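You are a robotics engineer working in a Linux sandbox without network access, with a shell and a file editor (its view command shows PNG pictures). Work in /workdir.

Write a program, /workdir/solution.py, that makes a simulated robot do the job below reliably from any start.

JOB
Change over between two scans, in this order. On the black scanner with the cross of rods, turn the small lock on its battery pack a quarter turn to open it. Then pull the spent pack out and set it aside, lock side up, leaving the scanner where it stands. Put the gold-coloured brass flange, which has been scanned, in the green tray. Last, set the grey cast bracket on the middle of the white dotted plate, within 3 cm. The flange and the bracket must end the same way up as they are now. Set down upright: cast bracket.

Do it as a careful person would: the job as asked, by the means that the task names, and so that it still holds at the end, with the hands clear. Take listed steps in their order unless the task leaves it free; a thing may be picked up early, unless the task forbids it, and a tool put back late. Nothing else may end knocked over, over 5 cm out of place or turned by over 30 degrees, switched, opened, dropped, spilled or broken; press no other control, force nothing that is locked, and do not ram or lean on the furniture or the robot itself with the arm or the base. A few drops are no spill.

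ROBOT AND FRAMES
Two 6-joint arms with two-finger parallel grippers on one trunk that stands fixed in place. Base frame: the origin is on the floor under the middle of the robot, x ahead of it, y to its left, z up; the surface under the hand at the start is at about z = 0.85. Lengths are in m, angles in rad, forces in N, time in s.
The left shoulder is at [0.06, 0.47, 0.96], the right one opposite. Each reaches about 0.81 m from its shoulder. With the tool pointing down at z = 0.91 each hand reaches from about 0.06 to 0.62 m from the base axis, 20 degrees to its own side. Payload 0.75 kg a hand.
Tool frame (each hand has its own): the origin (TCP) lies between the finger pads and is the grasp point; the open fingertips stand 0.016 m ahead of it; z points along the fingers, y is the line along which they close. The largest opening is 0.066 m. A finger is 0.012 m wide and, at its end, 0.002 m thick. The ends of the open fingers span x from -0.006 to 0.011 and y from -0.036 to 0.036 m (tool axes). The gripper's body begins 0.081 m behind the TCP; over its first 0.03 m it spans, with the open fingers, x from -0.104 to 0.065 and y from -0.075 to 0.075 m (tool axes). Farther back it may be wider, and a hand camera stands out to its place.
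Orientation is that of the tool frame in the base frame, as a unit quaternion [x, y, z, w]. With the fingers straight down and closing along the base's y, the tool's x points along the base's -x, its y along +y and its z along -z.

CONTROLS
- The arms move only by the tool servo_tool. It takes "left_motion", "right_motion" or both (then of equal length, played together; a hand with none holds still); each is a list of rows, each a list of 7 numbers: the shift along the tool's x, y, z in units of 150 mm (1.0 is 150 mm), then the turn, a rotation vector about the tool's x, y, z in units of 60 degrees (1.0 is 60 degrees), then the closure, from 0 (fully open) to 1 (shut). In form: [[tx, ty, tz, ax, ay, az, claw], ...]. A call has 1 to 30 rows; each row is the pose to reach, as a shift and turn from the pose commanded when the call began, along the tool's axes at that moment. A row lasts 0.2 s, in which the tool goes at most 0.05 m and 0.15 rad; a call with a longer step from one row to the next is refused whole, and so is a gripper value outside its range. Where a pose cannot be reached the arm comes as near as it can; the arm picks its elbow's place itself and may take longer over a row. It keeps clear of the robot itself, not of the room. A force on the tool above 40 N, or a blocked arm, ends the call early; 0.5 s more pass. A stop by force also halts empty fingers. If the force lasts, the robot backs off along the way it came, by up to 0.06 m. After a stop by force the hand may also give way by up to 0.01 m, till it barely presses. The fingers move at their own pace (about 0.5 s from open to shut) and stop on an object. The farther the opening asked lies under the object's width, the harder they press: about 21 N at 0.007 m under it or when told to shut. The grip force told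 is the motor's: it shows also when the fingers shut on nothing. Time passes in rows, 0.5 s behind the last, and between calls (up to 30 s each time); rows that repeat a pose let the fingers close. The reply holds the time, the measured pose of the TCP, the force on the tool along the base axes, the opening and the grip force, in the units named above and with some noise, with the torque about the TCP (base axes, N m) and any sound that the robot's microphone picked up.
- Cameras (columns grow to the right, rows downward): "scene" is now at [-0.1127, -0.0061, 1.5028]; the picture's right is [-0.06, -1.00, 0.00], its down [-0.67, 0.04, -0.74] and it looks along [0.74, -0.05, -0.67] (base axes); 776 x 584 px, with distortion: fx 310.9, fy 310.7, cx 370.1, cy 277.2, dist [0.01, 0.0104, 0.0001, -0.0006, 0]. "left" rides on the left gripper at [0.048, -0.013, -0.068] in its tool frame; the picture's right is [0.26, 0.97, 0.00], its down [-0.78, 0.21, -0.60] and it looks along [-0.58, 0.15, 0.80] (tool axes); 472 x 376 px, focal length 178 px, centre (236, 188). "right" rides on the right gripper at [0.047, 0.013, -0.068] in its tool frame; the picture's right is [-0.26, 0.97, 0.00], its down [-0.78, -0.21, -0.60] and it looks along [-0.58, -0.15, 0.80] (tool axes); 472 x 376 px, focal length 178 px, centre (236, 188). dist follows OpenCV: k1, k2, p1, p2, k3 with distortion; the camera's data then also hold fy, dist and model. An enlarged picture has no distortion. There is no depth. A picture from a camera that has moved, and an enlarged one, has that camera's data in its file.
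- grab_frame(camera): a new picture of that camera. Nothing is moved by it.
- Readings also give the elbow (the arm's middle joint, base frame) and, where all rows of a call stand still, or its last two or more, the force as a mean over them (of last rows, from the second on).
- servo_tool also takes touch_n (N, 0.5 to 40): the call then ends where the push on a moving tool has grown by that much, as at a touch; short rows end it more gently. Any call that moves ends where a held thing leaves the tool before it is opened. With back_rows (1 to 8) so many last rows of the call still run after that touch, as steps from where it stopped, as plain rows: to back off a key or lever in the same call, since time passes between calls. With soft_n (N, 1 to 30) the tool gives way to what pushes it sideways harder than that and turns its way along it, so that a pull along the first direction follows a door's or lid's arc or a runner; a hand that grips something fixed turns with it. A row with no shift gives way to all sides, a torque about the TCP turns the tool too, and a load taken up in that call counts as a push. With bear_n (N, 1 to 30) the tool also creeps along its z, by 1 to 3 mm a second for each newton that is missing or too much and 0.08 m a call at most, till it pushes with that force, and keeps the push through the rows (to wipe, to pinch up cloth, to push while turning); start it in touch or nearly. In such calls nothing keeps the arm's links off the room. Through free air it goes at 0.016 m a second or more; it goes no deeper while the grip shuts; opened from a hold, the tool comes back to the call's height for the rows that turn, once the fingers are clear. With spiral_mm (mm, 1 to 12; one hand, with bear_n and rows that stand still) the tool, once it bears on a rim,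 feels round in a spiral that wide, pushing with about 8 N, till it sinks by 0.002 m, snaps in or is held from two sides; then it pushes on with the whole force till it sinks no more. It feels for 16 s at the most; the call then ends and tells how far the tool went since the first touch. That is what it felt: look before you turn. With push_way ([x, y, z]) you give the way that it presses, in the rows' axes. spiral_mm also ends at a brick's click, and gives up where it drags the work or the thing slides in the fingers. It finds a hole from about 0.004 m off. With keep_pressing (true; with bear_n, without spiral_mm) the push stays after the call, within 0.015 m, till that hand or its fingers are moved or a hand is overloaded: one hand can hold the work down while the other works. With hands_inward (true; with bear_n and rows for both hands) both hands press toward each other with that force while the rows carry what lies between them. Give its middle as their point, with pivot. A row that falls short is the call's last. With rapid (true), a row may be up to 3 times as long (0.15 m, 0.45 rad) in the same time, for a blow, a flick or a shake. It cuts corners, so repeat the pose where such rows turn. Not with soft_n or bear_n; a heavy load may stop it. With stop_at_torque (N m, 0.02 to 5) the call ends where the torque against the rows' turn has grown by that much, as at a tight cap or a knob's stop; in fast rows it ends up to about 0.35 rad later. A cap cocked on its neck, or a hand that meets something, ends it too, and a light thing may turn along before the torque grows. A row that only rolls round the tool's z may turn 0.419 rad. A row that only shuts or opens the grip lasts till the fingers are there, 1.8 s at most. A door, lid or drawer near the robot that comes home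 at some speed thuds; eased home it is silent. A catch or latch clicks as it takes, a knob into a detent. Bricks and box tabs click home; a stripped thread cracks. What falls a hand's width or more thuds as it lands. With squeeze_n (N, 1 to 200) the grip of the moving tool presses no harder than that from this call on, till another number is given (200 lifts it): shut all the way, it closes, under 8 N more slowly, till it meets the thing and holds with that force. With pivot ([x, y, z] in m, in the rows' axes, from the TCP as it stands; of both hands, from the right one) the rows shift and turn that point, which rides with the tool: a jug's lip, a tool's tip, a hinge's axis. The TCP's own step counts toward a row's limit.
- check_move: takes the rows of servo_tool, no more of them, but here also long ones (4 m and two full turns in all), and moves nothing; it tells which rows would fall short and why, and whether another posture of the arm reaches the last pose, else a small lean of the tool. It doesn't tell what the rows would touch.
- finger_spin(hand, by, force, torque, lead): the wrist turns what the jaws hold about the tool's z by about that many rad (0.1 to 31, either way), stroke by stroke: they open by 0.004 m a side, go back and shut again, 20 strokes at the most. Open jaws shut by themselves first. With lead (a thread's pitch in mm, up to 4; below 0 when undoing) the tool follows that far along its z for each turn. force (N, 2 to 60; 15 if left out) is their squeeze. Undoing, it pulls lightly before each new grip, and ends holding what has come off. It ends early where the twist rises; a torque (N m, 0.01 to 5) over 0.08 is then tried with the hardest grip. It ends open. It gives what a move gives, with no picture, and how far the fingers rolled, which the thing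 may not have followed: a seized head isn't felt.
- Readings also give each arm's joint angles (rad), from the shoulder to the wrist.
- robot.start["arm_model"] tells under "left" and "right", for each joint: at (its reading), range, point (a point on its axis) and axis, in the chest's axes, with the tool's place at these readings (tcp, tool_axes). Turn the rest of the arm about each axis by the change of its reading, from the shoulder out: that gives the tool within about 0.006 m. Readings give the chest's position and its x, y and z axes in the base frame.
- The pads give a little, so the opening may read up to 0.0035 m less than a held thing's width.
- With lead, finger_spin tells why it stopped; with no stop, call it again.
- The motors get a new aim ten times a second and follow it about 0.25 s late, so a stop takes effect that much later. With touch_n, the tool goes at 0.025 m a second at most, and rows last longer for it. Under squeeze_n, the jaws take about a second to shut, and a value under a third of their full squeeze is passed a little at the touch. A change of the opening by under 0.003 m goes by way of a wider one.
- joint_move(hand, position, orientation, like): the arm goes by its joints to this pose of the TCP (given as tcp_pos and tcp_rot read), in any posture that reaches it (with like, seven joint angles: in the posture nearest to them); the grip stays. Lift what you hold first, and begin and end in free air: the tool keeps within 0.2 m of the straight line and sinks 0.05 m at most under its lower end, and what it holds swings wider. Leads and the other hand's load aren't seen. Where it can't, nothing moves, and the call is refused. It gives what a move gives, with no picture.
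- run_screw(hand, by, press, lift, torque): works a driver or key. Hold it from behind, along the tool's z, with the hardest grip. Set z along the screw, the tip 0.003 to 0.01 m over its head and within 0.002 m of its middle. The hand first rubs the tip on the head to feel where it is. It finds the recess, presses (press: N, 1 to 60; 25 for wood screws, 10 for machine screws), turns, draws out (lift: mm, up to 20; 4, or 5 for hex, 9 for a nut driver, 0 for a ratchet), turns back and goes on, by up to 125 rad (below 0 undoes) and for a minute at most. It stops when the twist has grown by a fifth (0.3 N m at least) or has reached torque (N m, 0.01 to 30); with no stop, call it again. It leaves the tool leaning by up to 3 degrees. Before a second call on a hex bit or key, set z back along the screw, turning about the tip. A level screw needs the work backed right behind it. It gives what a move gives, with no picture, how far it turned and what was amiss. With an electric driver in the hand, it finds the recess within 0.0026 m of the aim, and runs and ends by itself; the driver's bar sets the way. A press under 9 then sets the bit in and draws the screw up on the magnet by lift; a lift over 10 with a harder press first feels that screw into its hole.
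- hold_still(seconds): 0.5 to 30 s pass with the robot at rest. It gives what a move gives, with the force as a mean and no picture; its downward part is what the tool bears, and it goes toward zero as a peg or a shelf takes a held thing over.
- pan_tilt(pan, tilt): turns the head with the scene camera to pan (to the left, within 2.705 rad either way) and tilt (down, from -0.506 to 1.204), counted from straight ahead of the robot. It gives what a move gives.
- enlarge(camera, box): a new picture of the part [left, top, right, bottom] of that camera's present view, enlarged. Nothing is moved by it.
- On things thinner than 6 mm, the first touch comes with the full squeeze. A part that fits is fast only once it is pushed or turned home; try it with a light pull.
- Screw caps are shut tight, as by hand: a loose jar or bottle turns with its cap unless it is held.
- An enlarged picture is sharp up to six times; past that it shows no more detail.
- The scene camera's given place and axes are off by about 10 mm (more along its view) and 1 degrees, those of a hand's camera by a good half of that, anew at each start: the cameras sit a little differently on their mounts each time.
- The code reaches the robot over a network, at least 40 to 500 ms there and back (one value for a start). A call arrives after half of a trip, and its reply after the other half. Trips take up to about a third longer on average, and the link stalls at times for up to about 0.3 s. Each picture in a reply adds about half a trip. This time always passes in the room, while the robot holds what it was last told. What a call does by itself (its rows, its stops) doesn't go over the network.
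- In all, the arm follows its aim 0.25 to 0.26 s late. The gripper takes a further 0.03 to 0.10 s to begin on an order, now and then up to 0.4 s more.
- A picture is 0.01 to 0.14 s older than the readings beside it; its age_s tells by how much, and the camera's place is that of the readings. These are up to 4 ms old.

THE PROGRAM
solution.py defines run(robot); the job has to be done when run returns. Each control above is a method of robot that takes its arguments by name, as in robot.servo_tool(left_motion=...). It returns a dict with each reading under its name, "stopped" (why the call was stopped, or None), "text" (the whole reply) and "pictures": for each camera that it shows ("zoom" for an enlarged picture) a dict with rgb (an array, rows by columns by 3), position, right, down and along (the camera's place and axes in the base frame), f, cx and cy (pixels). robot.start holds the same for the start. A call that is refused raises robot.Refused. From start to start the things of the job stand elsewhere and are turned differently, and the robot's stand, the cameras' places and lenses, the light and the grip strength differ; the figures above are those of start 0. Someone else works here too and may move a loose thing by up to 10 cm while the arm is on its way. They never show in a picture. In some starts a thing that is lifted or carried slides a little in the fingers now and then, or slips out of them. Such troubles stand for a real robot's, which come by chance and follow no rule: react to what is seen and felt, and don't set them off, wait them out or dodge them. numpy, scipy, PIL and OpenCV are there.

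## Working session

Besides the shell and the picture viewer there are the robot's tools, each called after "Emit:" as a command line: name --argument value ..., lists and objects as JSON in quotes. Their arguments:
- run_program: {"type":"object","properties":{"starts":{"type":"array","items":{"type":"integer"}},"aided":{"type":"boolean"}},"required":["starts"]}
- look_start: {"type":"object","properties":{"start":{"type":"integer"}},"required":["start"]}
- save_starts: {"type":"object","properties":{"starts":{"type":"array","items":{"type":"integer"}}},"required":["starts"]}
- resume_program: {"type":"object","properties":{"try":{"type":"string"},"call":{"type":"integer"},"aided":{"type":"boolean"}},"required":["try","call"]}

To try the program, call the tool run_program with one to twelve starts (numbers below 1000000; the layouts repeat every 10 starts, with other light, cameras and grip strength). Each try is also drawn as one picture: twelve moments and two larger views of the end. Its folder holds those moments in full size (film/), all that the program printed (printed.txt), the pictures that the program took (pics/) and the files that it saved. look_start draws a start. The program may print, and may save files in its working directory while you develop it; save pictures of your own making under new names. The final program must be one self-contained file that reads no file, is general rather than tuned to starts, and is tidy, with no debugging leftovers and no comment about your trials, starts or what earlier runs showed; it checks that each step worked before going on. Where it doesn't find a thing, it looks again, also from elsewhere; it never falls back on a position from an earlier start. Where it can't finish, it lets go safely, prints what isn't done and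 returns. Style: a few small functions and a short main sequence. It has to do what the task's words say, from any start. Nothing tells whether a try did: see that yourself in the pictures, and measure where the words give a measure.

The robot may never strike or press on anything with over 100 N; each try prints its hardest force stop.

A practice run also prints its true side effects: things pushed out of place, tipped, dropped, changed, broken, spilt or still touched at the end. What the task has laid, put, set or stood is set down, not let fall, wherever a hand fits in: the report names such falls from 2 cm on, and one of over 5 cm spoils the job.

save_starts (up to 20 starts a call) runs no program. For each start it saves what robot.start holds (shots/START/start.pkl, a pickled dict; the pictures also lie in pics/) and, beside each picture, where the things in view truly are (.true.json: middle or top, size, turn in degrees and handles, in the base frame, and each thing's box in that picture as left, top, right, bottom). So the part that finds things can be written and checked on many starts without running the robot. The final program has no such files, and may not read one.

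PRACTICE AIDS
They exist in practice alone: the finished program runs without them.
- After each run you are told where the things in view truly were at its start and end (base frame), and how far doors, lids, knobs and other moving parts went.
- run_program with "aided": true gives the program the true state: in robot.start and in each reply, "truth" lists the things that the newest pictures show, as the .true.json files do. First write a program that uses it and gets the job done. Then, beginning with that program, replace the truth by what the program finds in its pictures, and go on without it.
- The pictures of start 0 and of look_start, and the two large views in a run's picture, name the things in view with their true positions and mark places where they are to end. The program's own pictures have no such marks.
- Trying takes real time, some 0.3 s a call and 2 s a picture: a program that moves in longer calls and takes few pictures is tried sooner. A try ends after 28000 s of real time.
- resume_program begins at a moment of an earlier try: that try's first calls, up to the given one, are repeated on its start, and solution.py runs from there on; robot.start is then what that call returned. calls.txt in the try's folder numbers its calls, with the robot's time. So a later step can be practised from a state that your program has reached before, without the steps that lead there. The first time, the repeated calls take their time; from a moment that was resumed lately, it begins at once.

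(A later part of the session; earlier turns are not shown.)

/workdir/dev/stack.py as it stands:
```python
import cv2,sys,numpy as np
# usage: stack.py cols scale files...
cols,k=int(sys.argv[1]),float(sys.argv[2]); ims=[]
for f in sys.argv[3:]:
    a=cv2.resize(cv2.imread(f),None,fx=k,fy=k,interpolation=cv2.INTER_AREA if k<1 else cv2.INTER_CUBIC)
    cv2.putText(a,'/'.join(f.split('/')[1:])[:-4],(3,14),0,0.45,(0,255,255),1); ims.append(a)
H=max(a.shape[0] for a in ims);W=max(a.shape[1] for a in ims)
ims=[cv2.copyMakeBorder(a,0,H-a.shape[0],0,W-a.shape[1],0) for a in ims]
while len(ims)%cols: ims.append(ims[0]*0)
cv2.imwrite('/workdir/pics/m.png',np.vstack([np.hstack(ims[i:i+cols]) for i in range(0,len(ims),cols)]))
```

Emit:
run_program --starts '[400,401,402,403,404,405,406,407,408,409,410,411]'

```text
start 400: the program ran to its end; ended at 469 s after 234 calls; force stops 0; side effects: none; picture: runs/055_start400/film.png
truly, at the start (base frame, m): scanner battery lock middle [0.692, 0.276, 0.992], turned to 0.0 degrees (shut 0.0, open 90.0); laser scanner middle [0.652, 0.279, 0.939], turned -94.0 degrees; brass flange middle [0.54, -0.09, 0.886], turned 0.0 degrees; pass tray top [0.395, 0.114, 0.854], turned 167.0 degrees; cast bracket middle [0.376, -0.219, 0.882], turned 174.0 degrees; calibration plate middle [0.54, -0.09, 0.858], turned 0.0 degrees; parts tray middle [0.395, 0.114, 0.872], turned 167.0 degrees; battery pack middle [0.703, 0.275, 0.971], turned -94.0 degrees
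truly, at the end (base frame, m): scanner battery lock middle [0.529, 0.319, 0.885], turned to 90.0 degrees (shut 0.0, open 90.0); laser scanner middle [0.654, 0.281, 0.939], turned -98.0 degrees; brass flange middle [0.441, 0.097, 0.874], turned 14.0 degrees; pass tray top [0.395, 0.114, 0.854], turned 167.0 degrees; cast bracket middle [0.541, -0.087, 0.898], turned 39.0 degrees; calibration plate middle [0.54, -0.09, 0.858], turned 0.0 degrees; parts tray middle [0.395, 0.114, 0.872], turned 167.0 degrees
truly, parts that move: scanner battery lock turns from 0 (shut) to 90 (open) degrees: 0 at the start, 0 to 90 on the way, 90 at the end; mode dial turns from -55 (shut) to 55 (open) degrees: -55 at the start, -55 to -55 on the way, -55 at the end; light button slides from 0 (shut) to 3 (open) mm: -0 at the start, -0 to -0 on the way, -0 at the end; scan button slides from 0 (shut) to 3 (open) mm: -0 at the start, -0 to -0 on the way, -0 at the end; clear button slides from 0 (shut) to 3 (open) mm: -0 at the start, -0 to -0 on the way, -0 at the end; print button slides from 0 (shut) to 3 (open) mm: -0 at the start, -0 to -0 on the way, -0 at the end; cell top drawer slides from 0 (shut) to 400 (open) mm: 0 at the start, 0 to 0 on the way, 0 at the end
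The change-over is done.

start 401: the program ran to its end; ended at 377 s after 182 calls; force stops 0; side effects: none; picture: runs/055_start401/film.png
truly, at the start (base frame, m): scanner battery lock middle [0.604, 0.372, 0.992], turned to 0.0 degrees (shut 0.0, open 90.0); laser scanner middle [0.6, 0.332, 0.939], turned -6.0 degrees; brass flange middle [0.54, -0.09, 0.886], turned 0.0 degrees; pass tray top [0.383, 0.128, 0.854], turned 9.0 degrees; cast bracket middle [0.33, -0.141, 0.882], turned -63.0 degrees; calibration plate middle [0.54, -0.09, 0.858], turned 0.0 degrees; upright monitor middle [0.54, 0.663, 1.185], turned -2.0 degrees; scan button middle [0.622, -0.6, 0.904], slid to -0.0 (shut 0.0, open 0.003); clear button middle [0.622, -0.645, 0.904], slid to -0.0 (shut 0.0, open 0.003)
truly, at the end (base frame, m): scanner battery lock middle [0.485, 0.371, 0.885], turned to 90.0 degrees (shut 0.0, open 90.0); laser scanner middle [0.601, 0.331, 0.939], turned -3.0 degrees; brass flange middle [0.347, 0.117, 0.874], turned 19.0 degrees; pass tray top [0.383, 0.128, 0.854], turned 9.0 degrees; cast bracket middle [0.539, -0.089, 0.898], turned 38.0 degrees; calibration plate middle [0.54, -0.09, 0.858], turned 0.0 degrees; parts tray middle [0.383, 0.128, 0.872], turned 9.0 degrees; battery pack middle [0.488, 0.382, 0.865], turned -15.0 degrees
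truly, parts that move: scanner battery lock turns from 0 (shut) to 90 (open) degrees: 0 at the start, 0 to 90 on the way, 90 at the end; scan button slides from 0 (shut) to 3 (open) mm: -0 at the start, -0 to -0 on the way, -0 at the end; clear button slides from 0 (shut) to 3 (open) mm: -0 at the start, -0 to -0 on the way, -0 at the end; mode dial turns from -55 (shut) to 55 (open) degrees: -55 at the start, -55 to -55 on the way, -55 at the end; print button slides from 0 (shut) to 3 (open) mm: -0 at the start, -0 to -0 on the way, -0 at the end; light button slides from 0 (shut) to 3 (open) mm: -0 at the start, -0 to -0 on the way, -0 at the end; cell top drawer slides from 0 (shut) to 400 (open) mm: 0 at the start, 0 to 0 on the way, 0 at the end
The change-over is done.

start 402: the program ran to its end; ended at 409 s after 209 calls; force stops 0; side effects: none; picture: runs/055_start402/film.png
truly, at the start (base frame, m): scanner battery lock middle [0.614, 0.343, 0.992], turned to 0.0 degrees (shut 0.0, open 90.0); laser scanner middle [0.653, 0.334, 0.939], turned 78.0 degrees; brass flange middle [0.54, -0.19, 0.886], turned 0.0 degrees; pass tray top [0.418, 0.056, 0.854], turned 5.0 degrees; cast bracket middle [0.365, -0.224, 0.882], turned 61.0 degrees; calibration plate middle [0.54, -0.19, 0.858], turned 0.0 degrees; upright monitor middle [0.54, 0.561, 1.185], turned 0.0 degrees; parts tray middle [0.418, 0.056, 0.872], turned 5.0 degrees
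truly, at the end (base frame, m): scanner battery lock middle [0.504, 0.286, 0.885], turned to 74.9 degrees (shut 0.0, open 90.0); laser scanner middle [0.652, 0.337, 0.939], turned 81.0 degrees; brass flange middle [0.383, 0.061, 0.874], turned 18.0 degrees; pass tray top [0.418, 0.056, 0.854], turned 5.0 degrees; cast bracket middle [0.544, -0.189, 0.898], turned 34.0 degrees; calibration plate middle [0.54, -0.19, 0.858], turned 0.0 degrees; upright monitor middle [0.54, 0.561, 1.185], turned 0.0 degrees; battery pack middle [0.495, 0.281, 0.865], turned 119.0 degrees
truly, parts that move: scanner battery lock turns from 0 (shut) to 90 (open) degrees: 0 at the start, 0 to 90 on the way, 74.9 at the end; scan button slides from 0 (shut) to 3 (open) mm: -0 at the start, -0 to -0 on the way, -0 at the end; clear button slides from 0 (shut) to 3 (open) mm: -0 at the start, -0 to -0 on the way, -0 at the end; cell top drawer slides from 0 (shut) to 400 (open) mm: 0 at the start, 0 to 0 on the way, 0 at the end
The change-over is done.

start 403: the program ran to its end; ended at 350 s after 162 calls; force stops 0; side effects: none; picture: runs/055_start403/film.png
truly, at the start (base frame, m): scanner battery lock middle [0.586, 0.345, 0.992], turned to 0.0 degrees (shut 0.0, open 90.0); laser scanner middle [0.616, 0.32, 0.939], turned 49.0 degrees; brass flange middle [0.54, -0.09, 0.886], turned 0.0 degrees; pass tray top [0.503, 0.097, 0.854], turned -177.0 degrees; cast bracket middle [0.374, -0.142, 0.882], turned -66.0 degrees; calibration plate middle [0.54, -0.09, 0.858], turned 0.0 degrees; parts tray middle [0.503, 0.097, 0.872], turned -177.0 degrees; battery pack middle [0.578, 0.353, 0.971], turned 49.0 degrees
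truly, at the end (base frame, m): scanner battery lock middle [0.485, 0.269, 0.885], turned to 90.0 degrees (shut 0.0, open 90.0); laser scanner middle [0.615, 0.324, 0.939], turned 53.0 degrees; brass flange middle [0.465, 0.079, 0.874], turned -6.0 degrees; pass tray top [0.503, 0.097, 0.854], turned -177.0 degrees; cast bracket middle [0.547, -0.09, 0.898], turned 38.0 degrees; calibration plate middle [0.54, -0.09, 0.858], turned 0.0 degrees; battery pack middle [0.474, 0.27, 0.865], turned 83.0 degrees
truly, parts that move: scanner battery lock turns from 0 (shut) to 90 (open) degrees: 0 at the start, 0 to 90 on the way, 90 at the end; mode dial turns from -55 (shut) to 55 (open) degrees: -55 at the start, -55 to -55 on the way, -55 at the end; light button slides from 0 (shut) to 3 (open) mm: -0 at the start, -0 to -0 on the way, -0 at the end; scan button slides from 0 (shut) to 3 (open) mm: -0 at the start, -0 to -0 on the way, -0 at the end; clear button slides from 0 (shut) to 3 (open) mm: -0 at the start, -0 to -0 on the way, -0 at the end; print button slides from 0 (shut) to 3 (open) mm: -0 at the start, -0 to -0 on the way, -0 at the end; cell top drawer slides from 0 (shut) to 400 (open) mm: 0 at the start, 0 to 0 on the way, 0 at the end
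The change-over is done.

start 404: the program ran to its end; ended at 324 s after 188 calls; force stops 0; side effects: none; picture: runs/055_start404/film.png
truly, at the start (base frame, m): scanner battery lock middle [0.589, 0.229, 0.992], turned to 0.0 degrees (shut 0.0, open 90.0); laser scanner middle [0.611, 0.196, 0.939], turned 33.0 degrees; brass flange middle [0.54, -0.19, 0.886], turned 0.0 degrees; pass tray top [0.366, -0.058, 0.854], turned -97.0 degrees; cast bracket middle [0.356, -0.239, 0.882], turned -91.0 degrees; calibration plate middle [0.54, -0.19, 0.858], turned 0.0 degrees; parts tray middle [0.366, -0.058, 0.872], turned -97.0 degrees; upright monitor middle [0.54, 0.561, 1.185], turned 0.0 degrees
truly, at the end (base frame, m): scanner battery lock middle [0.49, 0.17, 0.885], turned to 88.5 degrees (shut 0.0, open 90.0); laser scanner middle [0.613, 0.199, 0.939], turned 38.0 degrees; brass flange middle [0.378, -0.047, 0.874], turned 36.0 degrees; pass tray top [0.366, -0.058, 0.854], turned -97.0 degrees; cast bracket middle [0.545, -0.192, 0.898], turned 48.0 degrees; calibration plate middle [0.54, -0.19, 0.858], turned 0.0 degrees; upright monitor middle [0.54, 0.561, 1.185], turned 0.0 degrees
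truly, parts that move: scanner battery lock turns from 0 (shut) to 90 (open) degrees: 0 at the start, 0 to 88.7 on the way, 88.5 at the end; scan button slides from 0 (shut) to 3 (open) mm: -0 at the start, -0 to -0 on the way, -0 at the end; clear button slides from 0 (shut) to 3 (open) mm: -0 at the start, -0 to -0 on the way, -0 at the end; cell top drawer slides from 0 (shut) to 400 (open) mm: 0 at the start, 0 to 0 on the way, 0 at the end
The change-over is done.

start 405: the simulator could not run this start; take another

start 406: the program ran to its end; ended at 399 s after 193 calls; force stops 0; side effects: none; picture: runs/055_start406/film.png
truly, at the start (base frame, m): scanner battery lock middle [0.669, 0.354, 0.992], turned to 0.0 degrees (shut 0.0, open 90.0); laser scanner middle [0.709, 0.354, 0.939], turned 90.0 degrees; brass flange middle [0.59, -0.14, 0.886], turned 0.0 degrees; pass tray top [0.622, 0.075, 0.854], turned 143.0 degrees; cast bracket middle [0.448, -0.246, 0.882], turned 148.0 degrees; calibration plate middle [0.59, -0.14, 0.858], turned 0.0 degrees; upright monitor middle [0.59, 0.611, 1.185], turned 0.0 degrees
truly, at the end (base frame, m): scanner battery lock middle [0.584, 0.265, 0.885], turned to 89.9 degrees (shut 0.0, open 90.0); laser scanner middle [0.708, 0.35, 0.939], turned 92.0 degrees; brass flange middle [0.588, 0.093, 0.874], turned 23.0 degrees; pass tray top [0.622, 0.075, 0.854], turned 143.0 degrees; cast bracket middle [0.598, -0.144, 0.898], turned 36.0 degrees; calibration plate middle [0.59, -0.14, 0.858], turned 0.0 degrees
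truly, parts that move: scanner battery lock turns from 0 (shut) to 90 (open) degrees: 0 at the start, 0 to 90 on the way, 89.9 at the end; scan button slides from 0 (shut) to 3 (open) mm: -0 at the start, -0 to -0 on the way, -0 at the end; clear button slides from 0 (shut) to 3 (open) mm: -0 at the start, -0 to -0 on the way, -0 at the end; cell top drawer slides from 0 (shut) to 400 (open) mm: 0 at the start, 0 to 0 on the way, 0 at the end
The change-over is done.

start 407: the program ran to its end; ended at 423 s after 201 calls; force stops 0; side effects: none; picture: runs/055_start407/film.png
truly, at the start (base frame, m): scanner battery lock middle [0.712, 0.226, 0.992], turned to 0.0 degrees (shut 0.0, open 90.0); laser scanner middle [0.752, 0.229, 0.939], turned 95.0 degrees; brass flange middle [0.54, -0.29, 0.886], turned 0.0 degrees; pass tray top [0.525, -0.045, 0.854], turned -34.0 degrees; cast bracket middle [0.339, -0.253, 0.882], turned 84.0 degrees; calibration plate middle [0.54, -0.29, 0.858], turned 0.0 degrees; upright monitor middle [0.54, 0.461, 1.185], turned 0.0 degrees; parts tray middle [0.525, -0.045, 0.872], turned -34.0 degrees
truly, at the end (base frame, m): scanner battery lock middle [0.608, 0.265, 0.885], turned to 90.0 degrees (shut 0.0, open 90.0); laser scanner middle [0.751, 0.226, 0.939], turned 98.0 degrees; brass flange middle [0.521, -0.052, 0.874], turned -34.0 degrees; pass tray top [0.526, -0.045, 0.854], turned -34.0 degrees; cast bracket middle [0.543, -0.289, 0.898], turned 19.0 degrees; calibration plate middle [0.54, -0.29, 0.858], turned 0.0 degrees; upright monitor middle [0.54, 0.461, 1.185], turned 0.0 degrees
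truly, parts that move: scanner battery lock turns from 0 (shut) to 90 (open) degrees: 0 at the start, 0 to 90 on the way, 90 at the end
The change-over is done.

start 408: the program ran to its end; ended at 282 s after 155 calls; force stops 0; side effects: none; picture: runs/055_start408/film.png
truly, at the start (base frame, m): scanner battery lock middle [0.576, 0.33, 0.992], turned to 0.0 degrees (shut 0.0, open 90.0); laser scanner middle [0.603, 0.3, 0.939], turned 43.0 degrees; brass flange middle [0.54, -0.19, 0.886], turned 0.0 degrees; pass tray top [0.564, 0.017, 0.854], turned -116.0 degrees; cast bracket middle [0.33, -0.32, 0.882], turned 12.0 degrees; calibration plate middle [0.54, -0.19, 0.858], turned 0.0 degrees; upright monitor middle [0.54, 0.561, 1.185], turned 0.0 degrees; parts tray middle [0.564, 0.017, 0.872], turned -116.0 degrees
truly, at the end (base frame, m): scanner battery lock middle [0.464, 0.292, 0.885], turned to 87.1 degrees (shut 0.0, open 90.0); laser scanner middle [0.606, 0.306, 0.939], turned 49.0 degrees; brass flange middle [0.544, -0.016, 0.874], turned -16.0 degrees; pass tray top [0.564, 0.017, 0.854], turned -116.0 degrees; cast bracket middle [0.542, -0.189, 0.898], turned 33.0 degrees; calibration plate middle [0.54, -0.19, 0.858], turned 0.0 degrees; battery pack middle [0.454, 0.296, 0.865], turned 70.0 degrees
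truly, parts that move: scanner battery lock turns from 0 (shut) to 90 (open) degrees: 0 at the start, 0 to 87.1 on the way, 87.1 at the end; scan button slides from 0 (shut) to 3 (open) mm: -0 at the start, -0 to -0 on the way, -0 at the end; clear button slides from 0 (shut) to 3 (open) mm: -0 at the start, -0 to -0 on the way, -0 at the end; cell top drawer slides from 0 (shut) to 400 (open) mm: 0 at the start, 0 to 0 on the way, 0 at the end
The change-over is done.

start 409: the program ran to its end; ended at 426 s after 196 calls; force stops 0; side effects: none; picture: runs/055_start409/film.png
truly, at the start (base frame, m): scanner battery lock middle [0.622, 0.292, 0.992], turned to 0.0 degrees (shut 0.0, open 90.0); laser scanner middle [0.661, 0.284, 0.939], turned 79.0 degrees; brass flange middle [0.54, -0.09, 0.886], turned 0.0 degrees; pass tray top [0.414, 0.144, 0.854], turned 41.0 degrees; cast bracket middle [0.425, -0.195, 0.882], turned -2.0 degrees; calibration plate middle [0.54, -0.09, 0.858], turned 0.0 degrees; upright monitor middle [0.54, 0.661, 1.185], turned 0.0 degrees; scan button middle [0.622, -0.6, 0.904], slid to -0.0 (shut 0.0, open 0.003); clear button middle [0.622, -0.645, 0.904], slid to -0.0 (shut 0.0, open 0.003)
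truly, at the end (base frame, m): scanner battery lock middle [0.504, 0.343, 0.885], turned to 88.2 degrees (shut 0.0, open 90.0); laser scanner middle [0.659, 0.285, 0.939], turned 78.0 degrees; brass flange middle [0.395, 0.107, 0.874], turned 45.0 degrees; pass tray top [0.414, 0.144, 0.854], turned 40.0 degrees; cast bracket middle [0.545, -0.092, 0.898], turned 40.0 degrees; calibration plate middle [0.54, -0.09, 0.858], turned 0.0 degrees; parts tray middle [0.414, 0.144, 0.872], turned 40.0 degrees; battery pack middle [0.493, 0.339, 0.865], turned 113.0 degrees
truly, parts that move: scanner battery lock turns from 0 (shut) to 90 (open) degrees: 0 at the start, 0 to 90 on the way, 88.2 at the end; scan button slides from 0 (shut) to 3 (open) mm: -0 at the start, -0 to -0 on the way, -0 at the end; clear button slides from 0 (shut) to 3 (open) mm: -0 at the start, -0 to -0 on the way, -0 at the end; mode dial turns from -55 (shut) to 55 (open) degrees: -55 at the start, -55 to -55 on the way, -55 at the end; print button slides from 0 (shut) to 3 (open) mm: -0 at the start, -0 to -0 on the way, -0 at the end; light button slides from 0 (shut) to 3 (open) mm: -0 at the start, -0 to -0 on the way, -0 at the end; cell top drawer slides from 0 (shut) to 400 (open) mm: 0 at the start, 0 to 0 on the way, 0 at the end
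The change-over is done.

start 410: the program ran to its end; ended at 356 s after 172 calls; force stops 0; side effects: none; picture: runs/055_start410/film.png
truly, at the start (base frame, m): scanner battery lock middle [0.692, 0.276, 0.992], turned to 0.0 degrees (shut 0.0, open 90.0); laser scanner middle [0.652, 0.279, 0.939], turned -94.0 degrees; brass flange middle [0.54, -0.09, 0.886], turned 0.0 degrees; pass tray top [0.395, 0.114, 0.854], turned 167.0 degrees; cast bracket middle [0.376, -0.219, 0.882], turned 174.0 degrees; calibration plate middle [0.54, -0.09, 0.858], turned 0.0 degrees; upright monitor middle [0.539, 0.662, 1.185], turned -2.0 degrees; scan button middle [0.622, -0.6, 0.904], slid to -0.0 (shut 0.0, open 0.003); clear button middle [0.622, -0.645, 0.904], slid to -0.0 (shut 0.0, open 0.003)
truly, at the end (base frame, m): scanner battery lock middle [0.527, 0.317, 0.885], turned to 90.0 degrees (shut 0.0, open 90.0); laser scanner middle [0.654, 0.281, 0.939], turned -97.0 degrees; brass flange middle [0.425, 0.096, 0.874], turned 75.0 degrees; pass tray top [0.395, 0.114, 0.854], turned 167.0 degrees; cast bracket middle [0.55, -0.08, 0.898], turned 40.0 degrees; calibration plate middle [0.54, -0.09, 0.858], turned 0.0 degrees; parts tray middle [0.395, 0.114, 0.872], turned 167.0 degrees
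truly, parts that move: scanner battery lock turns from 0 (shut) to 90 (open) degrees: 0 at the start, 0 to 90 on the way, 90 at the end; scan button slides from 0 (shut) to 3 (open) mm: -0 at the start, -0 to -0 on the way, -0 at the end; clear button slides from 0 (shut) to 3 (open) mm: -0 at the start, -0 to -0 on the way, -0 at the end; mode dial turns from -55 (shut) to 55 (open) degrees: -55 at the start, -55 to -55 on the way, -55 at the end; print button slides from 0 (shut) to 3 (open) mm: -0 at the start, -0 to -0 on the way, -0 at the end; light button slides from 0 (shut) to 3 (open) mm: -0 at the start, -0 to -0 on the way, -0 at the end; cell top drawer slides from 0 (shut) to 400 (open) mm: 0 at the start, 0 to 0 on the way, 0 at the end
The change-over is done.

start 411: the program ran to its end; ended at 307 s after 164 calls; force stops 0; side effects: none; picture: runs/055_start411/film.png
truly, at the start (base frame, m): scanner battery lock middle [0.604, 0.372, 0.992], turned to 0.0 degrees (shut 0.0, open 90.0); laser scanner middle [0.6, 0.332, 0.939], turned -6.0 degrees; brass flange middle [0.54, -0.09, 0.886], turned 0.0 degrees; pass tray top [0.383, 0.128, 0.854], turned 9.0 degrees; cast bracket middle [0.33, -0.141, 0.882], turned -63.0 degrees; calibration plate middle [0.54, -0.09, 0.858], turned 0.0 degrees; upright monitor middle [0.54, 0.661, 1.185], turned 0.0 degrees; scan button middle [0.622, -0.6, 0.904], slid to -0.0 (shut 0.0, open 0.003); clear button middle [0.622, -0.645, 0.904], slid to -0.0 (shut 0.0, open 0.003)
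truly, at the end (base frame, m): scanner battery lock middle [0.483, 0.371, 0.885], turned to 90.0 degrees (shut 0.0, open 90.0); laser scanner middle [0.6, 0.333, 0.939], turned -5.0 degrees; brass flange middle [0.351, 0.114, 0.874], turned 19.0 degrees; pass tray top [0.383, 0.128, 0.854], turned 9.0 degrees; cast bracket middle [0.544, -0.088, 0.898], turned 38.0 degrees; calibration plate middle [0.54, -0.09, 0.858], turned 0.0 degrees; parts tray middle [0.383, 0.128, 0.872], turned 9.0 degrees; battery pack middle [0.486, 0.381, 0.865], turned -15.0 degrees
truly, parts that move: scanner battery lock turns from 0 (shut) to 90 (open) degrees: 0 at the start, 0 to 90 on the way, 90 at the end; scan button slides from 0 (shut) to 3 (open) mm: -0 at the start, -0 to -0 on the way, -0 at the end; clear button slides from 0 (shut) to 3 (open) mm: -0 at the start, -0 to -0 on the way, -0 at the end; mode dial turns from -55 (shut) to 55 (open) degrees: -55 at the start, -55 to -55 on the way, -55 at the end; print button slides from 0 (shut) to 3 (open) mm: -0 at the start, -0 to -0 on the way, -0 at the end; light button slides from 0 (shut) to 3 (open) mm: -0 at the start, -0 to -0 on the way, -0 at the end; cell top drawer slides from 0 (shut) to 400 (open) mm: 0 at the start, 0 to 0 on the way, 0 at the end
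The change-over is done.
```

View /workdir/runs/055_start402/film.png

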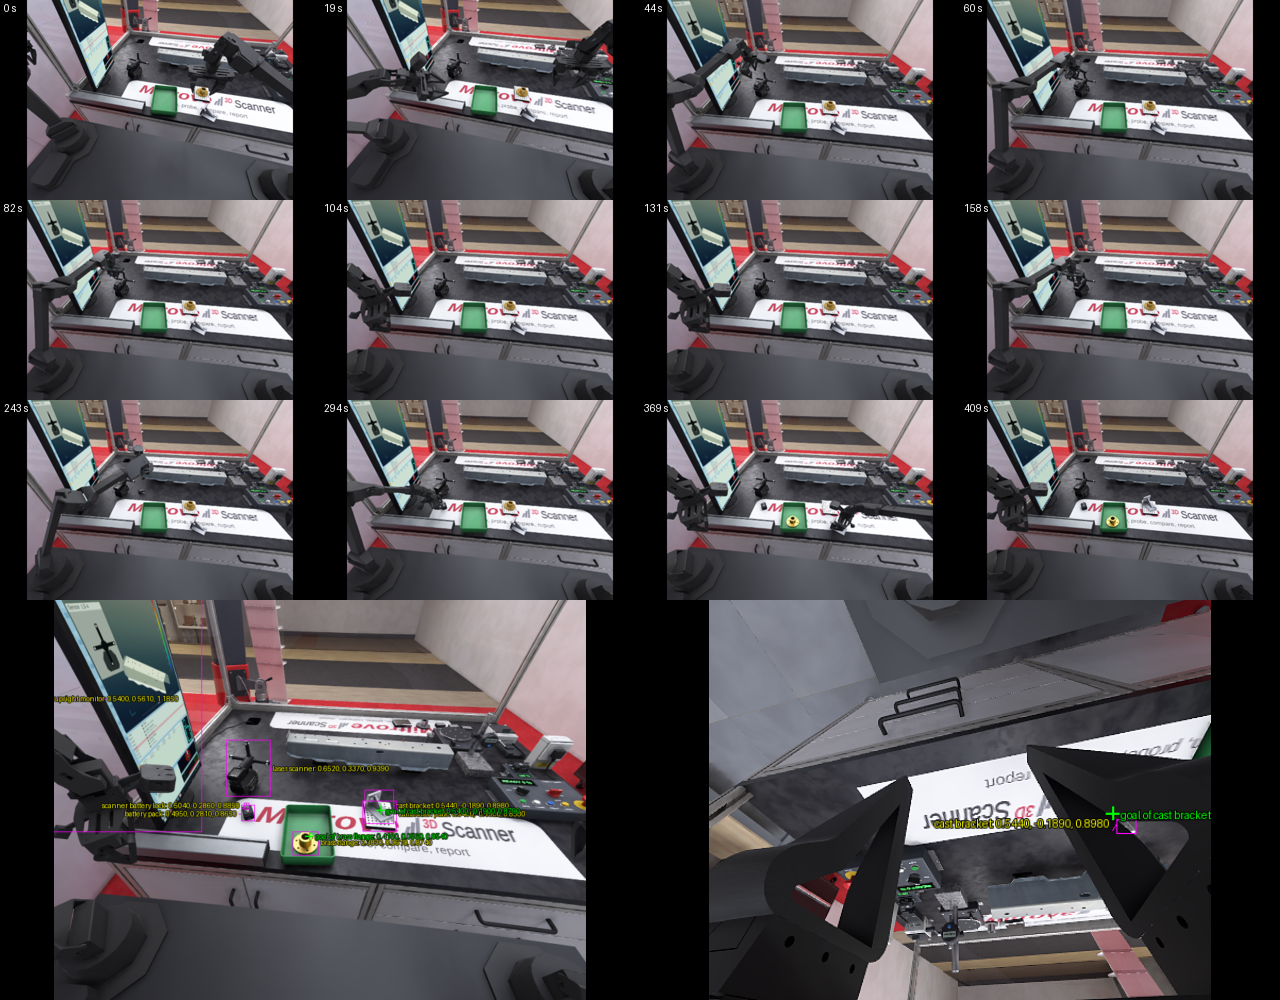

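```bash
cd /workdir; cp solution.py dev/final_055.py; ls runs/055_start402 runs/055_start402/pics | head -120; cut -c1-170 runs/055_start402/calls.txt | sed -n 1,130p
```

```text
runs/055_start402:
calls.txt
film
film.png
pics
printed.txt
solution.py

runs/055_start402/pics:
000_left.json
000_left.png
000_right.json
000_right.png
000_scene.json
000_scene.png
006_left.json
006_left.png
007_zoom.json
007_zoom.png
013_right.json
013_right.png
014_zoom.json
014_zoom.png
020_scene.json
020_scene.png
021_zoom.json
021_zoom.png
022_zoom.json
022_zoom.png
023_zoom.json
023_zoom.png
028_zoom.json
028_zoom.png
029_left.json
029_left.png
030_zoom.json
030_zoom.png
035_left.json
035_left.png
036_zoom.json
036_zoom.png
037_left.json
037_left.png
038_zoom.json
038_zoom.png
059_left.json
059_left.png
060_zoom.json
060_zoom.png
061_left.json
061_left.png
062_zoom.json
062_zoom.png
068_zoom.json
068_zoom.png
069_zoom.json
069_zoom.png
071_zoom.json
071_zoom.png
072_zoom.json
072_zoom.png
073_zoom.json
073_zoom.png
075_zoom.json
075_zoom.png
076_zoom.json
076_zoom.png
077_zoom.json
077_zoom.png
078_zoom.json
078_zoom.png
079_zoom.json
079_zoom.png
080_zoom.json
080_zoom.png
081_zoom.json
081_zoom.png
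083_zoom.json
083_zoom.png
085_zoom.json
085_zoom.png
087_zoom.json
087_zoom.png
088_zoom.json
088_zoom.png
089_zoom.json
089_zoom.png
093_zoom.json
093_zoom.png
094_left.json
094_left.png
095_zoom.json
095_zoom.png
100_left.json
100_left.png
101_zoom.json
101_zoom.png
114_zoom.json
114_zoom.png
115_zoom.json
115_zoom.png
116_zoom.json
116_zoom.png
117_zoom.json
117_zoom.png
118_zoom.json
118_zoom.png
119_zoom.json
119_zoom.png
120_zoom.json
120_zoom.png
121_zoom.json
121_zoom.png
123_zoom.json
123_zoom.png
125_zoom.json
125_zoom.png
126_zoom.json
126_zoom.png
127_zoom.json
1 5.0 s servo_tool
2 9.4 s servo_tool
3 12.2 s servo_tool
4 12.3 s grab_frame
5 12.5 s enlarge
6 19.2 s servo_tool
7 21.6 s servo_tool
8 24.4 s servo_tool
9 24.5 s grab_frame
10 24.7 s enlarge
11 27.6 s servo_tool
12 30.4 s servo_tool
13 31.6 s pan_tilt
14 32.6 s hold_still
15 32.7 s grab_frame
16 32.9 s enlarge
17 35.1 s enlarge
18 36.3 s enlarge
19 43.7 s servo_tool
20 49.3 s servo_tool
21 49.4 s enlarge
22 49.6 s grab_frame
23 49.7 s enlarge
24 53.0 s servo_tool
25 54.4 s servo_tool
26 55.6 s servo_tool
27 55.7 s grab_frame
28 55.8 s enlarge
29 56.2 s grab_frame
30 56.3 s enlarge
31 58.1 s servo_tool
32 59.6 s servo_tool
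33 61.4 s servo_tool
34 62.5 s servo_tool
35 63.7 s servo_tool
36 64.9 s servo_tool
37 66.1 s servo_tool
38 67.3 s servo_tool
39 68.7 s servo_tool
40 70.1 s servo_tool
41 76.7 s servo_tool
42 78.0 s servo_tool
43 80.3 s servo_tool
44 81.8 s servo_tool
45 84.3 s servo_tool
46 84.3 s grab_frame
47 84.5 s enlarge
48 84.8 s grab_frame
49 85.0 s enlarge
50 91.8 s servo_tool
51 98.3 s servo_tool
52 102.1 s servo_tool
53 102.2 s enlarge
54 104.2 s enlarge
55 105.7 s enlarge
56 105.9 s enlarge
57 110.3 s enlarge
58 114.7 s enlarge
59 114.9 s enlarge
60 115.0 s enlarge
61 115.2 s enlarge
62 115.4 s enlarge
63 116.0 s enlarge
64 116.2 s enlarge
65 123.5 s enlarge
66 130.6 s enlarge
67 130.8 s enlarge
68 131.0 s enlarge
69 131.2 s enlarge
70 139.9 s servo_tool
71 145.1 s servo_tool
72 145.2 s enlarge
73 145.3 s grab_frame
74 145.5 s enlarge
75 149.9 s servo_tool
76 151.1 s servo_tool
77 152.1 s servo_tool
78 152.1 s grab_frame
79 152.3 s enlarge
80 153.5 s servo_tool
81 155.0 s servo_tool
82 156.4 s servo_tool
83 158.4 s servo_tool
84 160.0 s servo_tool
85 163.0 s servo_tool
86 165.4 s servo_tool
87 172.0 s servo_tool
88 174.5 s servo_tool
89 175.7 s servo_tool
90 175.8 s enlarge
91 176.0 s enlarge
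92 178.0 s enlarge
93 179.9 s enlarge
94 180.1 s enlarge
95 180.3 s enlarge
96 180.4 s enlarge
97 204.1 s enlarge
98 227.8 s enlarge
99 228.0 s enlarge
100 228.2 s enlarge
101 228.4 s enlarge
102 228.6 s enlarge
103 228.7 s enlarge
104 236.2 s servo_tool
105 242.8 s servo_tool
106 248.4 s servo_tool
107 248.5 s enlarge
108 248.7 s enlarge
109 250.5 s grab_frame
110 250.6 s enlarge
111 255.3 s servo_tool
112 258.5 s servo_tool
113 259.6 s servo_tool
114 259.7 s grab_frame
115 259.8 s enlarge
116 262.5 s servo_tool
117 265.2 s servo_tool
118 266.4 s servo_tool
119 267.8 s servo_tool
120 269.6 s servo_tool
121 271.5 s servo_tool
122 278.1 s servo_tool
123 284.6 s servo_tool
124 286.4 s servo_tool
125 288.0 s servo_tool
126 289.2 s servo_tool
127 291.2 s servo_tool
128 292.6 s servo_tool
129 293.7 s servo_tool
130 296.0 s servo_tool
```

```bash
cd /workdir; R=runs/055_start402/pics; ls $R | grep png | tr '\n' ' '; python3 dev/stack.py 4 0.7 $R/062_zoom.png $R/101_zoom.png $R/114_zoom.png $R/115_zoom.png $R/116_zoom.png $R/125_zoom.png $R/126_zoom.png $R/127_zoom.png
```

```text
000_left.png 000_right.png 000_scene.png 006_left.png 007_zoom.png 013_right.png 014_zoom.png 020_scene.png 021_zoom.png 022_zoom.png 023_zoom.png 028_zoom.png 029_left.png 030_zoom.png 035_left.png 036_zoom.png 037_left.png 038_zoom.png 059_left.png 060_zoom.png 061_left.png 062_zoom.png 068_zoom.png 069_zoom.png 071_zoom.png 072_zoom.png 073_zoom.png 075_zoom.png 076_zoom.png 077_zoom.png 078_zoom.png 079_zoom.png 080_zoom.png 081_zoom.png 083_zoom.png 085_zoom.png 087_zoom.png 088_zoom.png 089_zoom.png 093_zoom.png 094_left.png 095_zoom.png 100_left.png 101_zoom.png 114_zoom.png 115_zoom.png 116_zoom.png 117_zoom.png 118_zoom.png 119_zoom.png 120_zoom.png 121_zoom.png 123_zoom.png 125_zoom.png 126_zoom.png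 127_zoom.png 128_zoom.png 129_zoom.png 134_zoom.png 135_zoom.png 136_left.png 137_zoom.png 142_left.png 143_zoom.png 162_left.png 163_zoom.png 166_zoom.png 167_zoom.png 170_zoom.png 171_right.png 172_zoom.png 175_right.png 176_zoom.png 184_zoom.png 185_zoom.png 186_zoom.png 187_zoom.png 188_zoom.png 195_right.png 196_zoom.png 200_zoom.png 201_zoom.png 202_zoom.png 203_zoom.png 204_zoom.png 205_zoom.png 206_zoom.png 208_zoom.png 209_right.png 210_zoom.png 213_right.png 214_zoom.png 222_zoom.png 223_zoom.png 224_zoom.png 225_zoom.png 228_zoom.png 229_zoom.png 238_right.png 239_zoom.png 243_zoom.png 245_zoom.png 
```

View /workdir/pics/m.png

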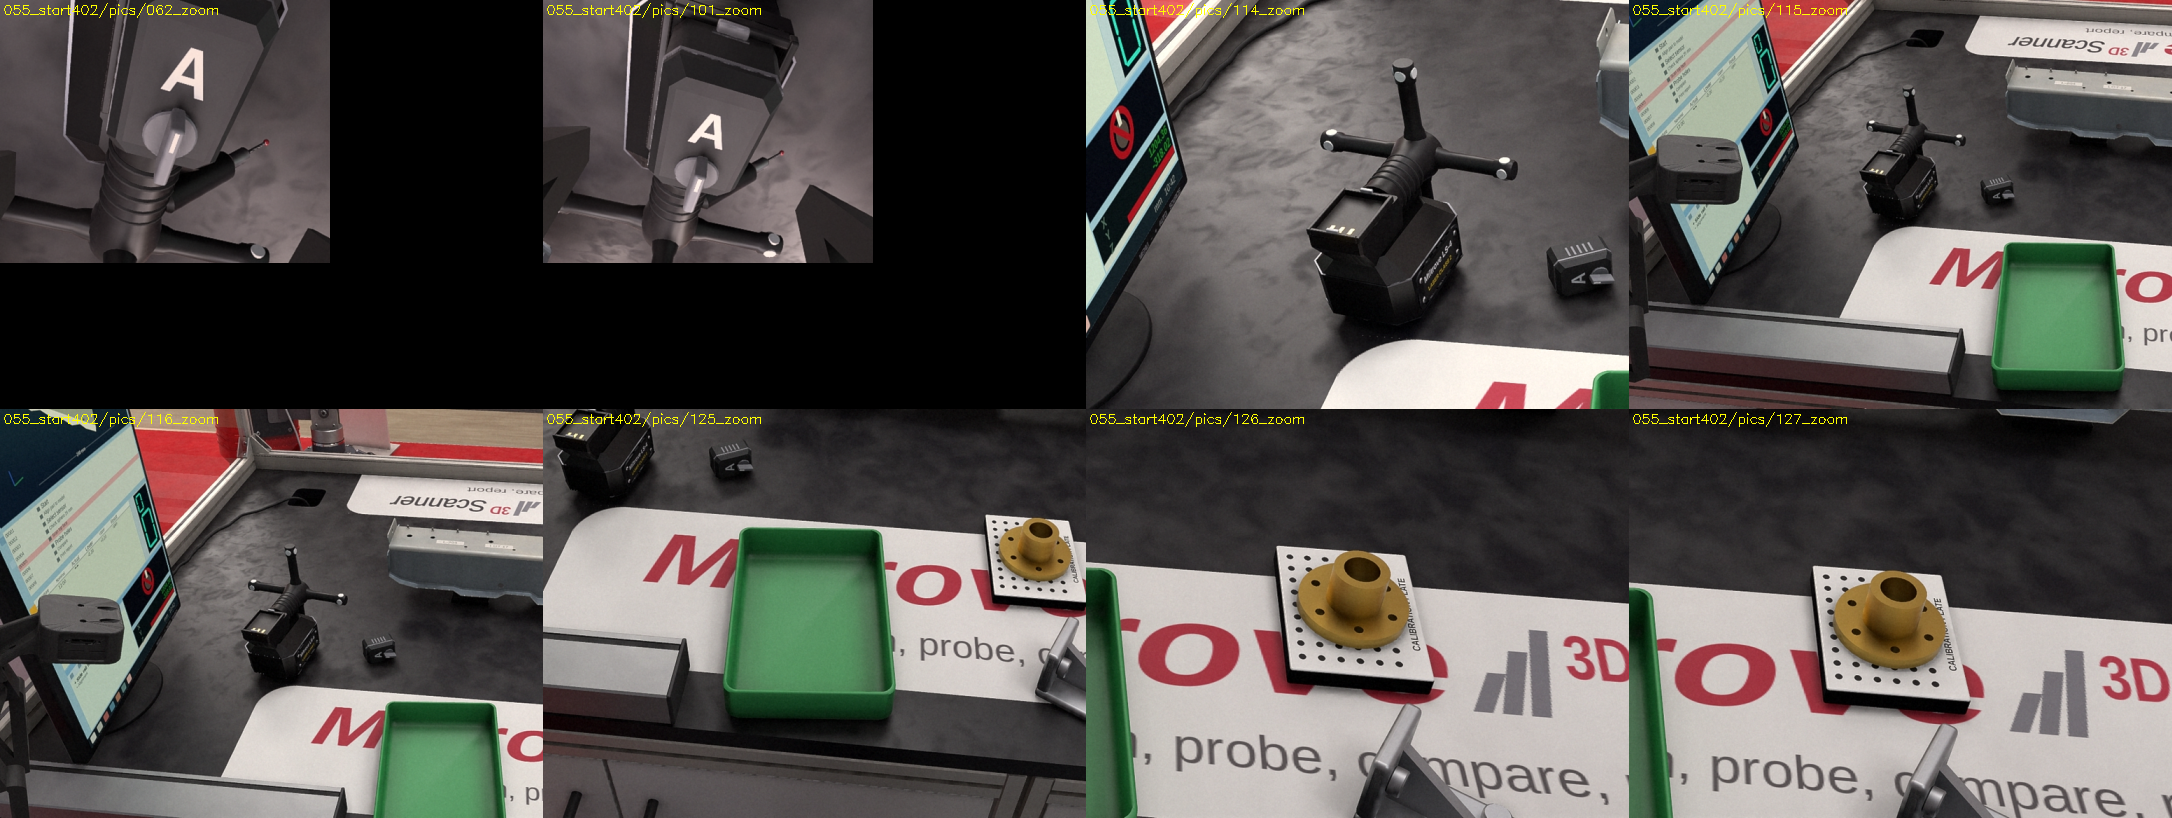

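```bash
cd /workdir; R=runs/055_start402/pics; python3 dev/stack.py 4 0.9 $R/123_zoom.png $R/137_zoom.png $R/143_zoom.png $R/163_zoom.png; for s in 400 401 404 406 407 409 410; do echo "== $s"; awk '{printf "%s", substr($4,1,1)}' runs/055_start$s/calls.txt; echo; done
```

```text
== 400
sssgesssgessphgeeesssegessgegessssssssssssssssssgegessseeeeeeeeeeeeeeeeesssegessssgesssssssssssssssgeseesegessgesssssssesssssssgesseeesssegessgessssssssssssseeeeeessegesssgesssssssssssseeeeeeeessseegesssgessssssssseessssssssgessseeeee
== 401
sssgessgessphgeeesseeegessgegesssssssssssssssgegessseeeeeeeeeeeeeeeeesssegesssgesssssssssssssgeseesegessgesssssssseeeeesseeesssssssgesseeeeeeesseeeeegessgesssssssseeeeesssssssgesssee
== 404
sssgesssgessphgeeessegessgegessssssssssgegessseeeeeeeeeeeeeeeeesssegesssgesssssssssssssgeseeeessegesssgesssssssseeeesssssssgeseeeeeeesegessgesssssssseeeeeeseegessgessssssseeesssssssgesssee
== 406
sssgesssgessphgeeessegessgegessssssssssssssssssgegessseeeeeeeeeeeeessegessgesssssssssssssssgeseesegessgessssssssessssssgeseeseegessgesssssseeesssssssgesseeeeeesssegessgesssssssseeessssssgesssee
== 407
sssgesssgessphgeeesseeeeegessgegesssssssssssssssssgegessseeeeeeeeeeeeeeesseegessgesssssssssssssssgeseesegessgessssssssssseeeeseegessgesssssssessssssgeseeeesegessgesssssssseeesegessgesssssseessssssgesee
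== 409
sssgessgessphgeeessegessgegessssssssssssgegessseeeeeeeeeeeeeeessegessgessssssssssseessegessgegeeeeeeessegesssgesssssssssssssssgeseeseegessgessssssessssssgesseeesegessgessssssssseesssssssgessseeeee
== 410
sssgessgessphgeeesssegessgegessssssssssssssssssgegessseeeeeeeeeeeeeeeeesssegesssgessssssssssssssssssgeseesegessgesssssseeeeesssssssgeseeesssegesssgesssssssseesssssssgesssee
```

View /workdir/pics/m.png

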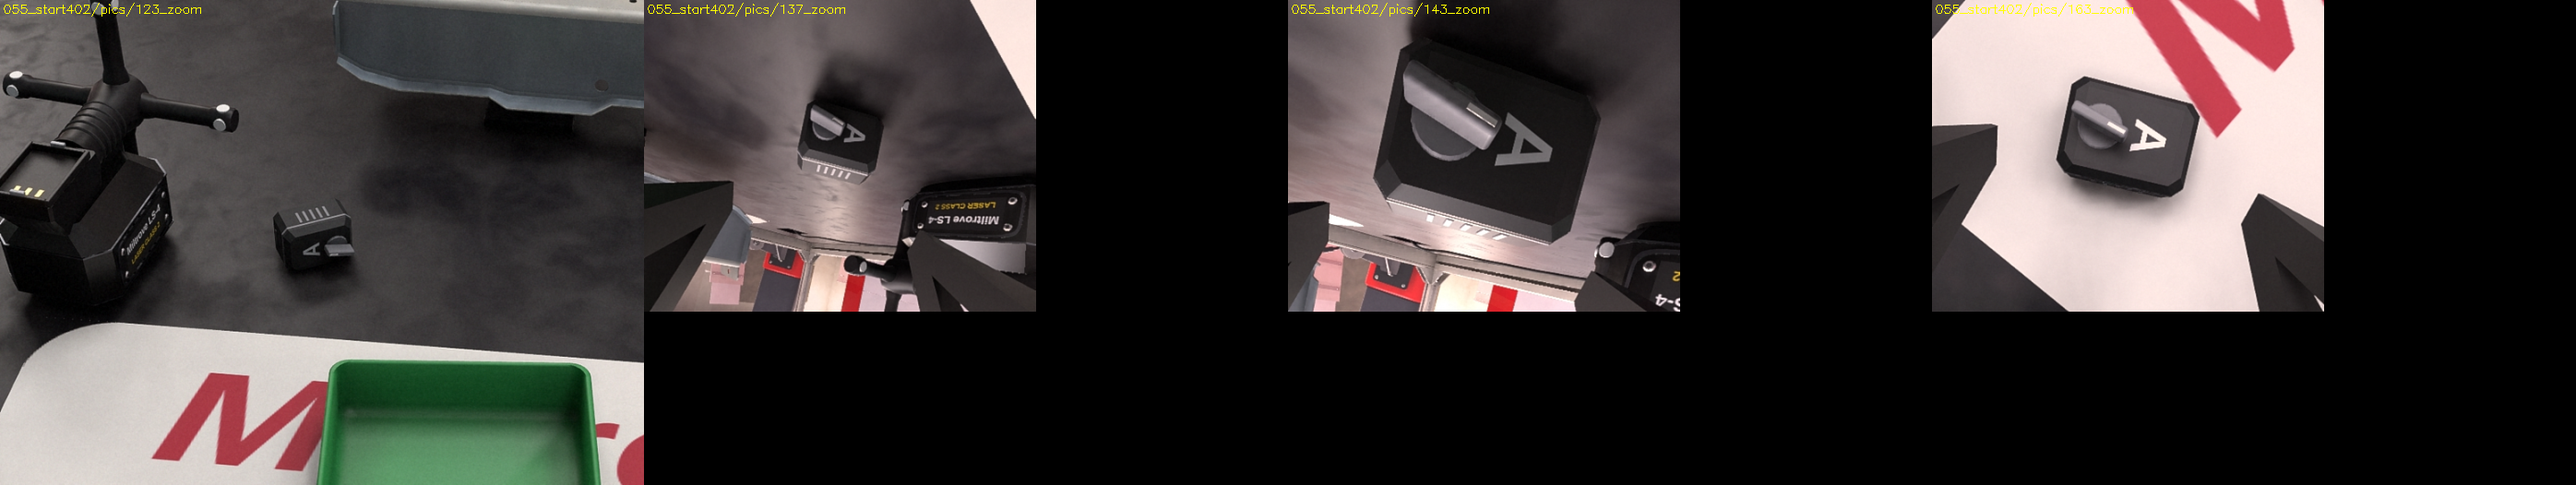

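View /workdir/runs/055_start400/film.png

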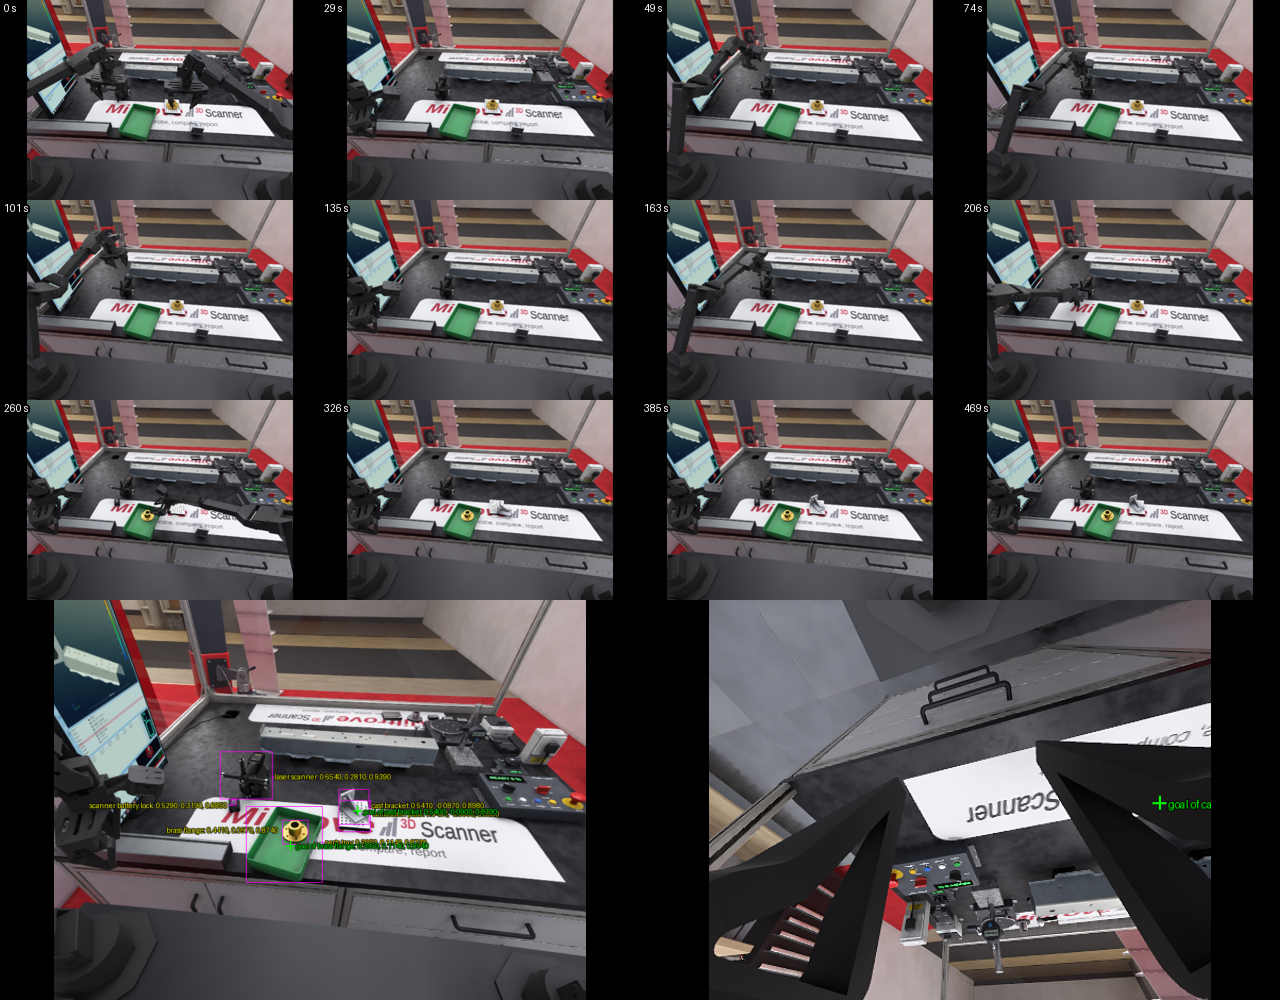

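```bash
cd /workdir; R=runs/055_start400/pics; ls $R | grep png | tail -42| tr '\n' ' '; sed -n 135,234p runs/055_start400/calls.txt | awk '{printf "%s:%s%s ", $1,$2,substr($4,1,1)}'
```

```text
161_zoom.png 162_zoom.png 163_zoom.png 168_zoom.png 169_right.png 170_zoom.png 173_right.png 174_zoom.png 191_zoom.png 192_zoom.png 193_zoom.png 194_zoom.png 195_zoom.png 196_zoom.png 199_zoom.png 200_right.png 201_zoom.png 206_right.png 207_zoom.png 221_zoom.png 222_zoom.png 223_zoom.png 225_zoom.png 226_zoom.png 227_zoom.png 228_zoom.png 229_zoom.png 234_zoom.png 235_zoom.png 236_right.png 237_zoom.png 241_right.png 242_zoom.png 253_zoom.png 254_zoom.png 263_right.png 264_zoom.png 269_zoom.png 270_zoom.png 271_zoom.png 272_zoom.png 273_zoom.png 135:278.6s 136:285.2s 137:288.4s 138:288.5e 139:288.7g 140:288.9e 141:291.7s 142:293.1s 143:293.2g 144:293.4e 145:294.8s 146:296.0s 147:297.4s 148:299.0s 149:300.9s 150:302.3s 151:308.9s 152:310.1s 153:311.3s 154:312.9s 155:319.5s 156:326.1s 157:326.9s 158:327.0e 159:327.2e 160:327.4e 161:330.0e 162:330.2e 163:330.4e 164:337.4s 165:342.0s 166:342.1e 167:342.3g 168:342.4e 169:345.6s 170:347.1s 171:348.3s 172:348.4g 173:348.5e 174:349.9s 175:351.1s 176:352.5s 177:354.1s 178:355.9s 179:357.2s 180:362.2s 181:363.0s 182:365.1s 183:371.7s 184:378.3s 185:382.7s 186:382.8e 187:383.0e 188:385.0e 189:385.2e 190:385.4e 191:385.6e 192:385.9e 193:387.8e 194:394.8s 195:401.4s 196:406.2s 197:406.3e 198:406.5e 199:409.8g 200:409.9e 201:413.1s 202:416.3s 203:417.5s 204:417.6g 205:417.8e 206:419.5s 207:420.7s 208:422.1s 209:423.3s 210:424.9s 211:426.7s 212:428.1s 213:429.2s 214:430.8s 215:430.9e 216:431.1e 217:434.0s 218:436.0s 219:438.0s 220:439.6s 221:441.2s 222:442.4s 223:445.1s 224:448.1s 225:448.2g 226:448.3e 227:455.7s 228:462.3s 229:466.3s 230:466.4e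 231:466.6e 232:468.6e 233:468.8e 234:469.1e 
```

```bash
cd /workdir; R=runs/055_start400/pics; python3 dev/stack.py 4 0.6 $R/174_zoom.png $R/191_zoom.png $R/193_zoom.png $R/207_zoom.png $R/221_zoom.png $R/226_zoom.png $R/242_zoom.png $R/273_zoom.png; ls runs/055_start400/film
```

```text
00_0s.png
01_29s.png
02_49s.png
03_74s.png
04_101s.png
05_135s.png
06_163s.png
07_206s.png
08_260s.png
09_326s.png
10_385s.png
11_469s.png
```

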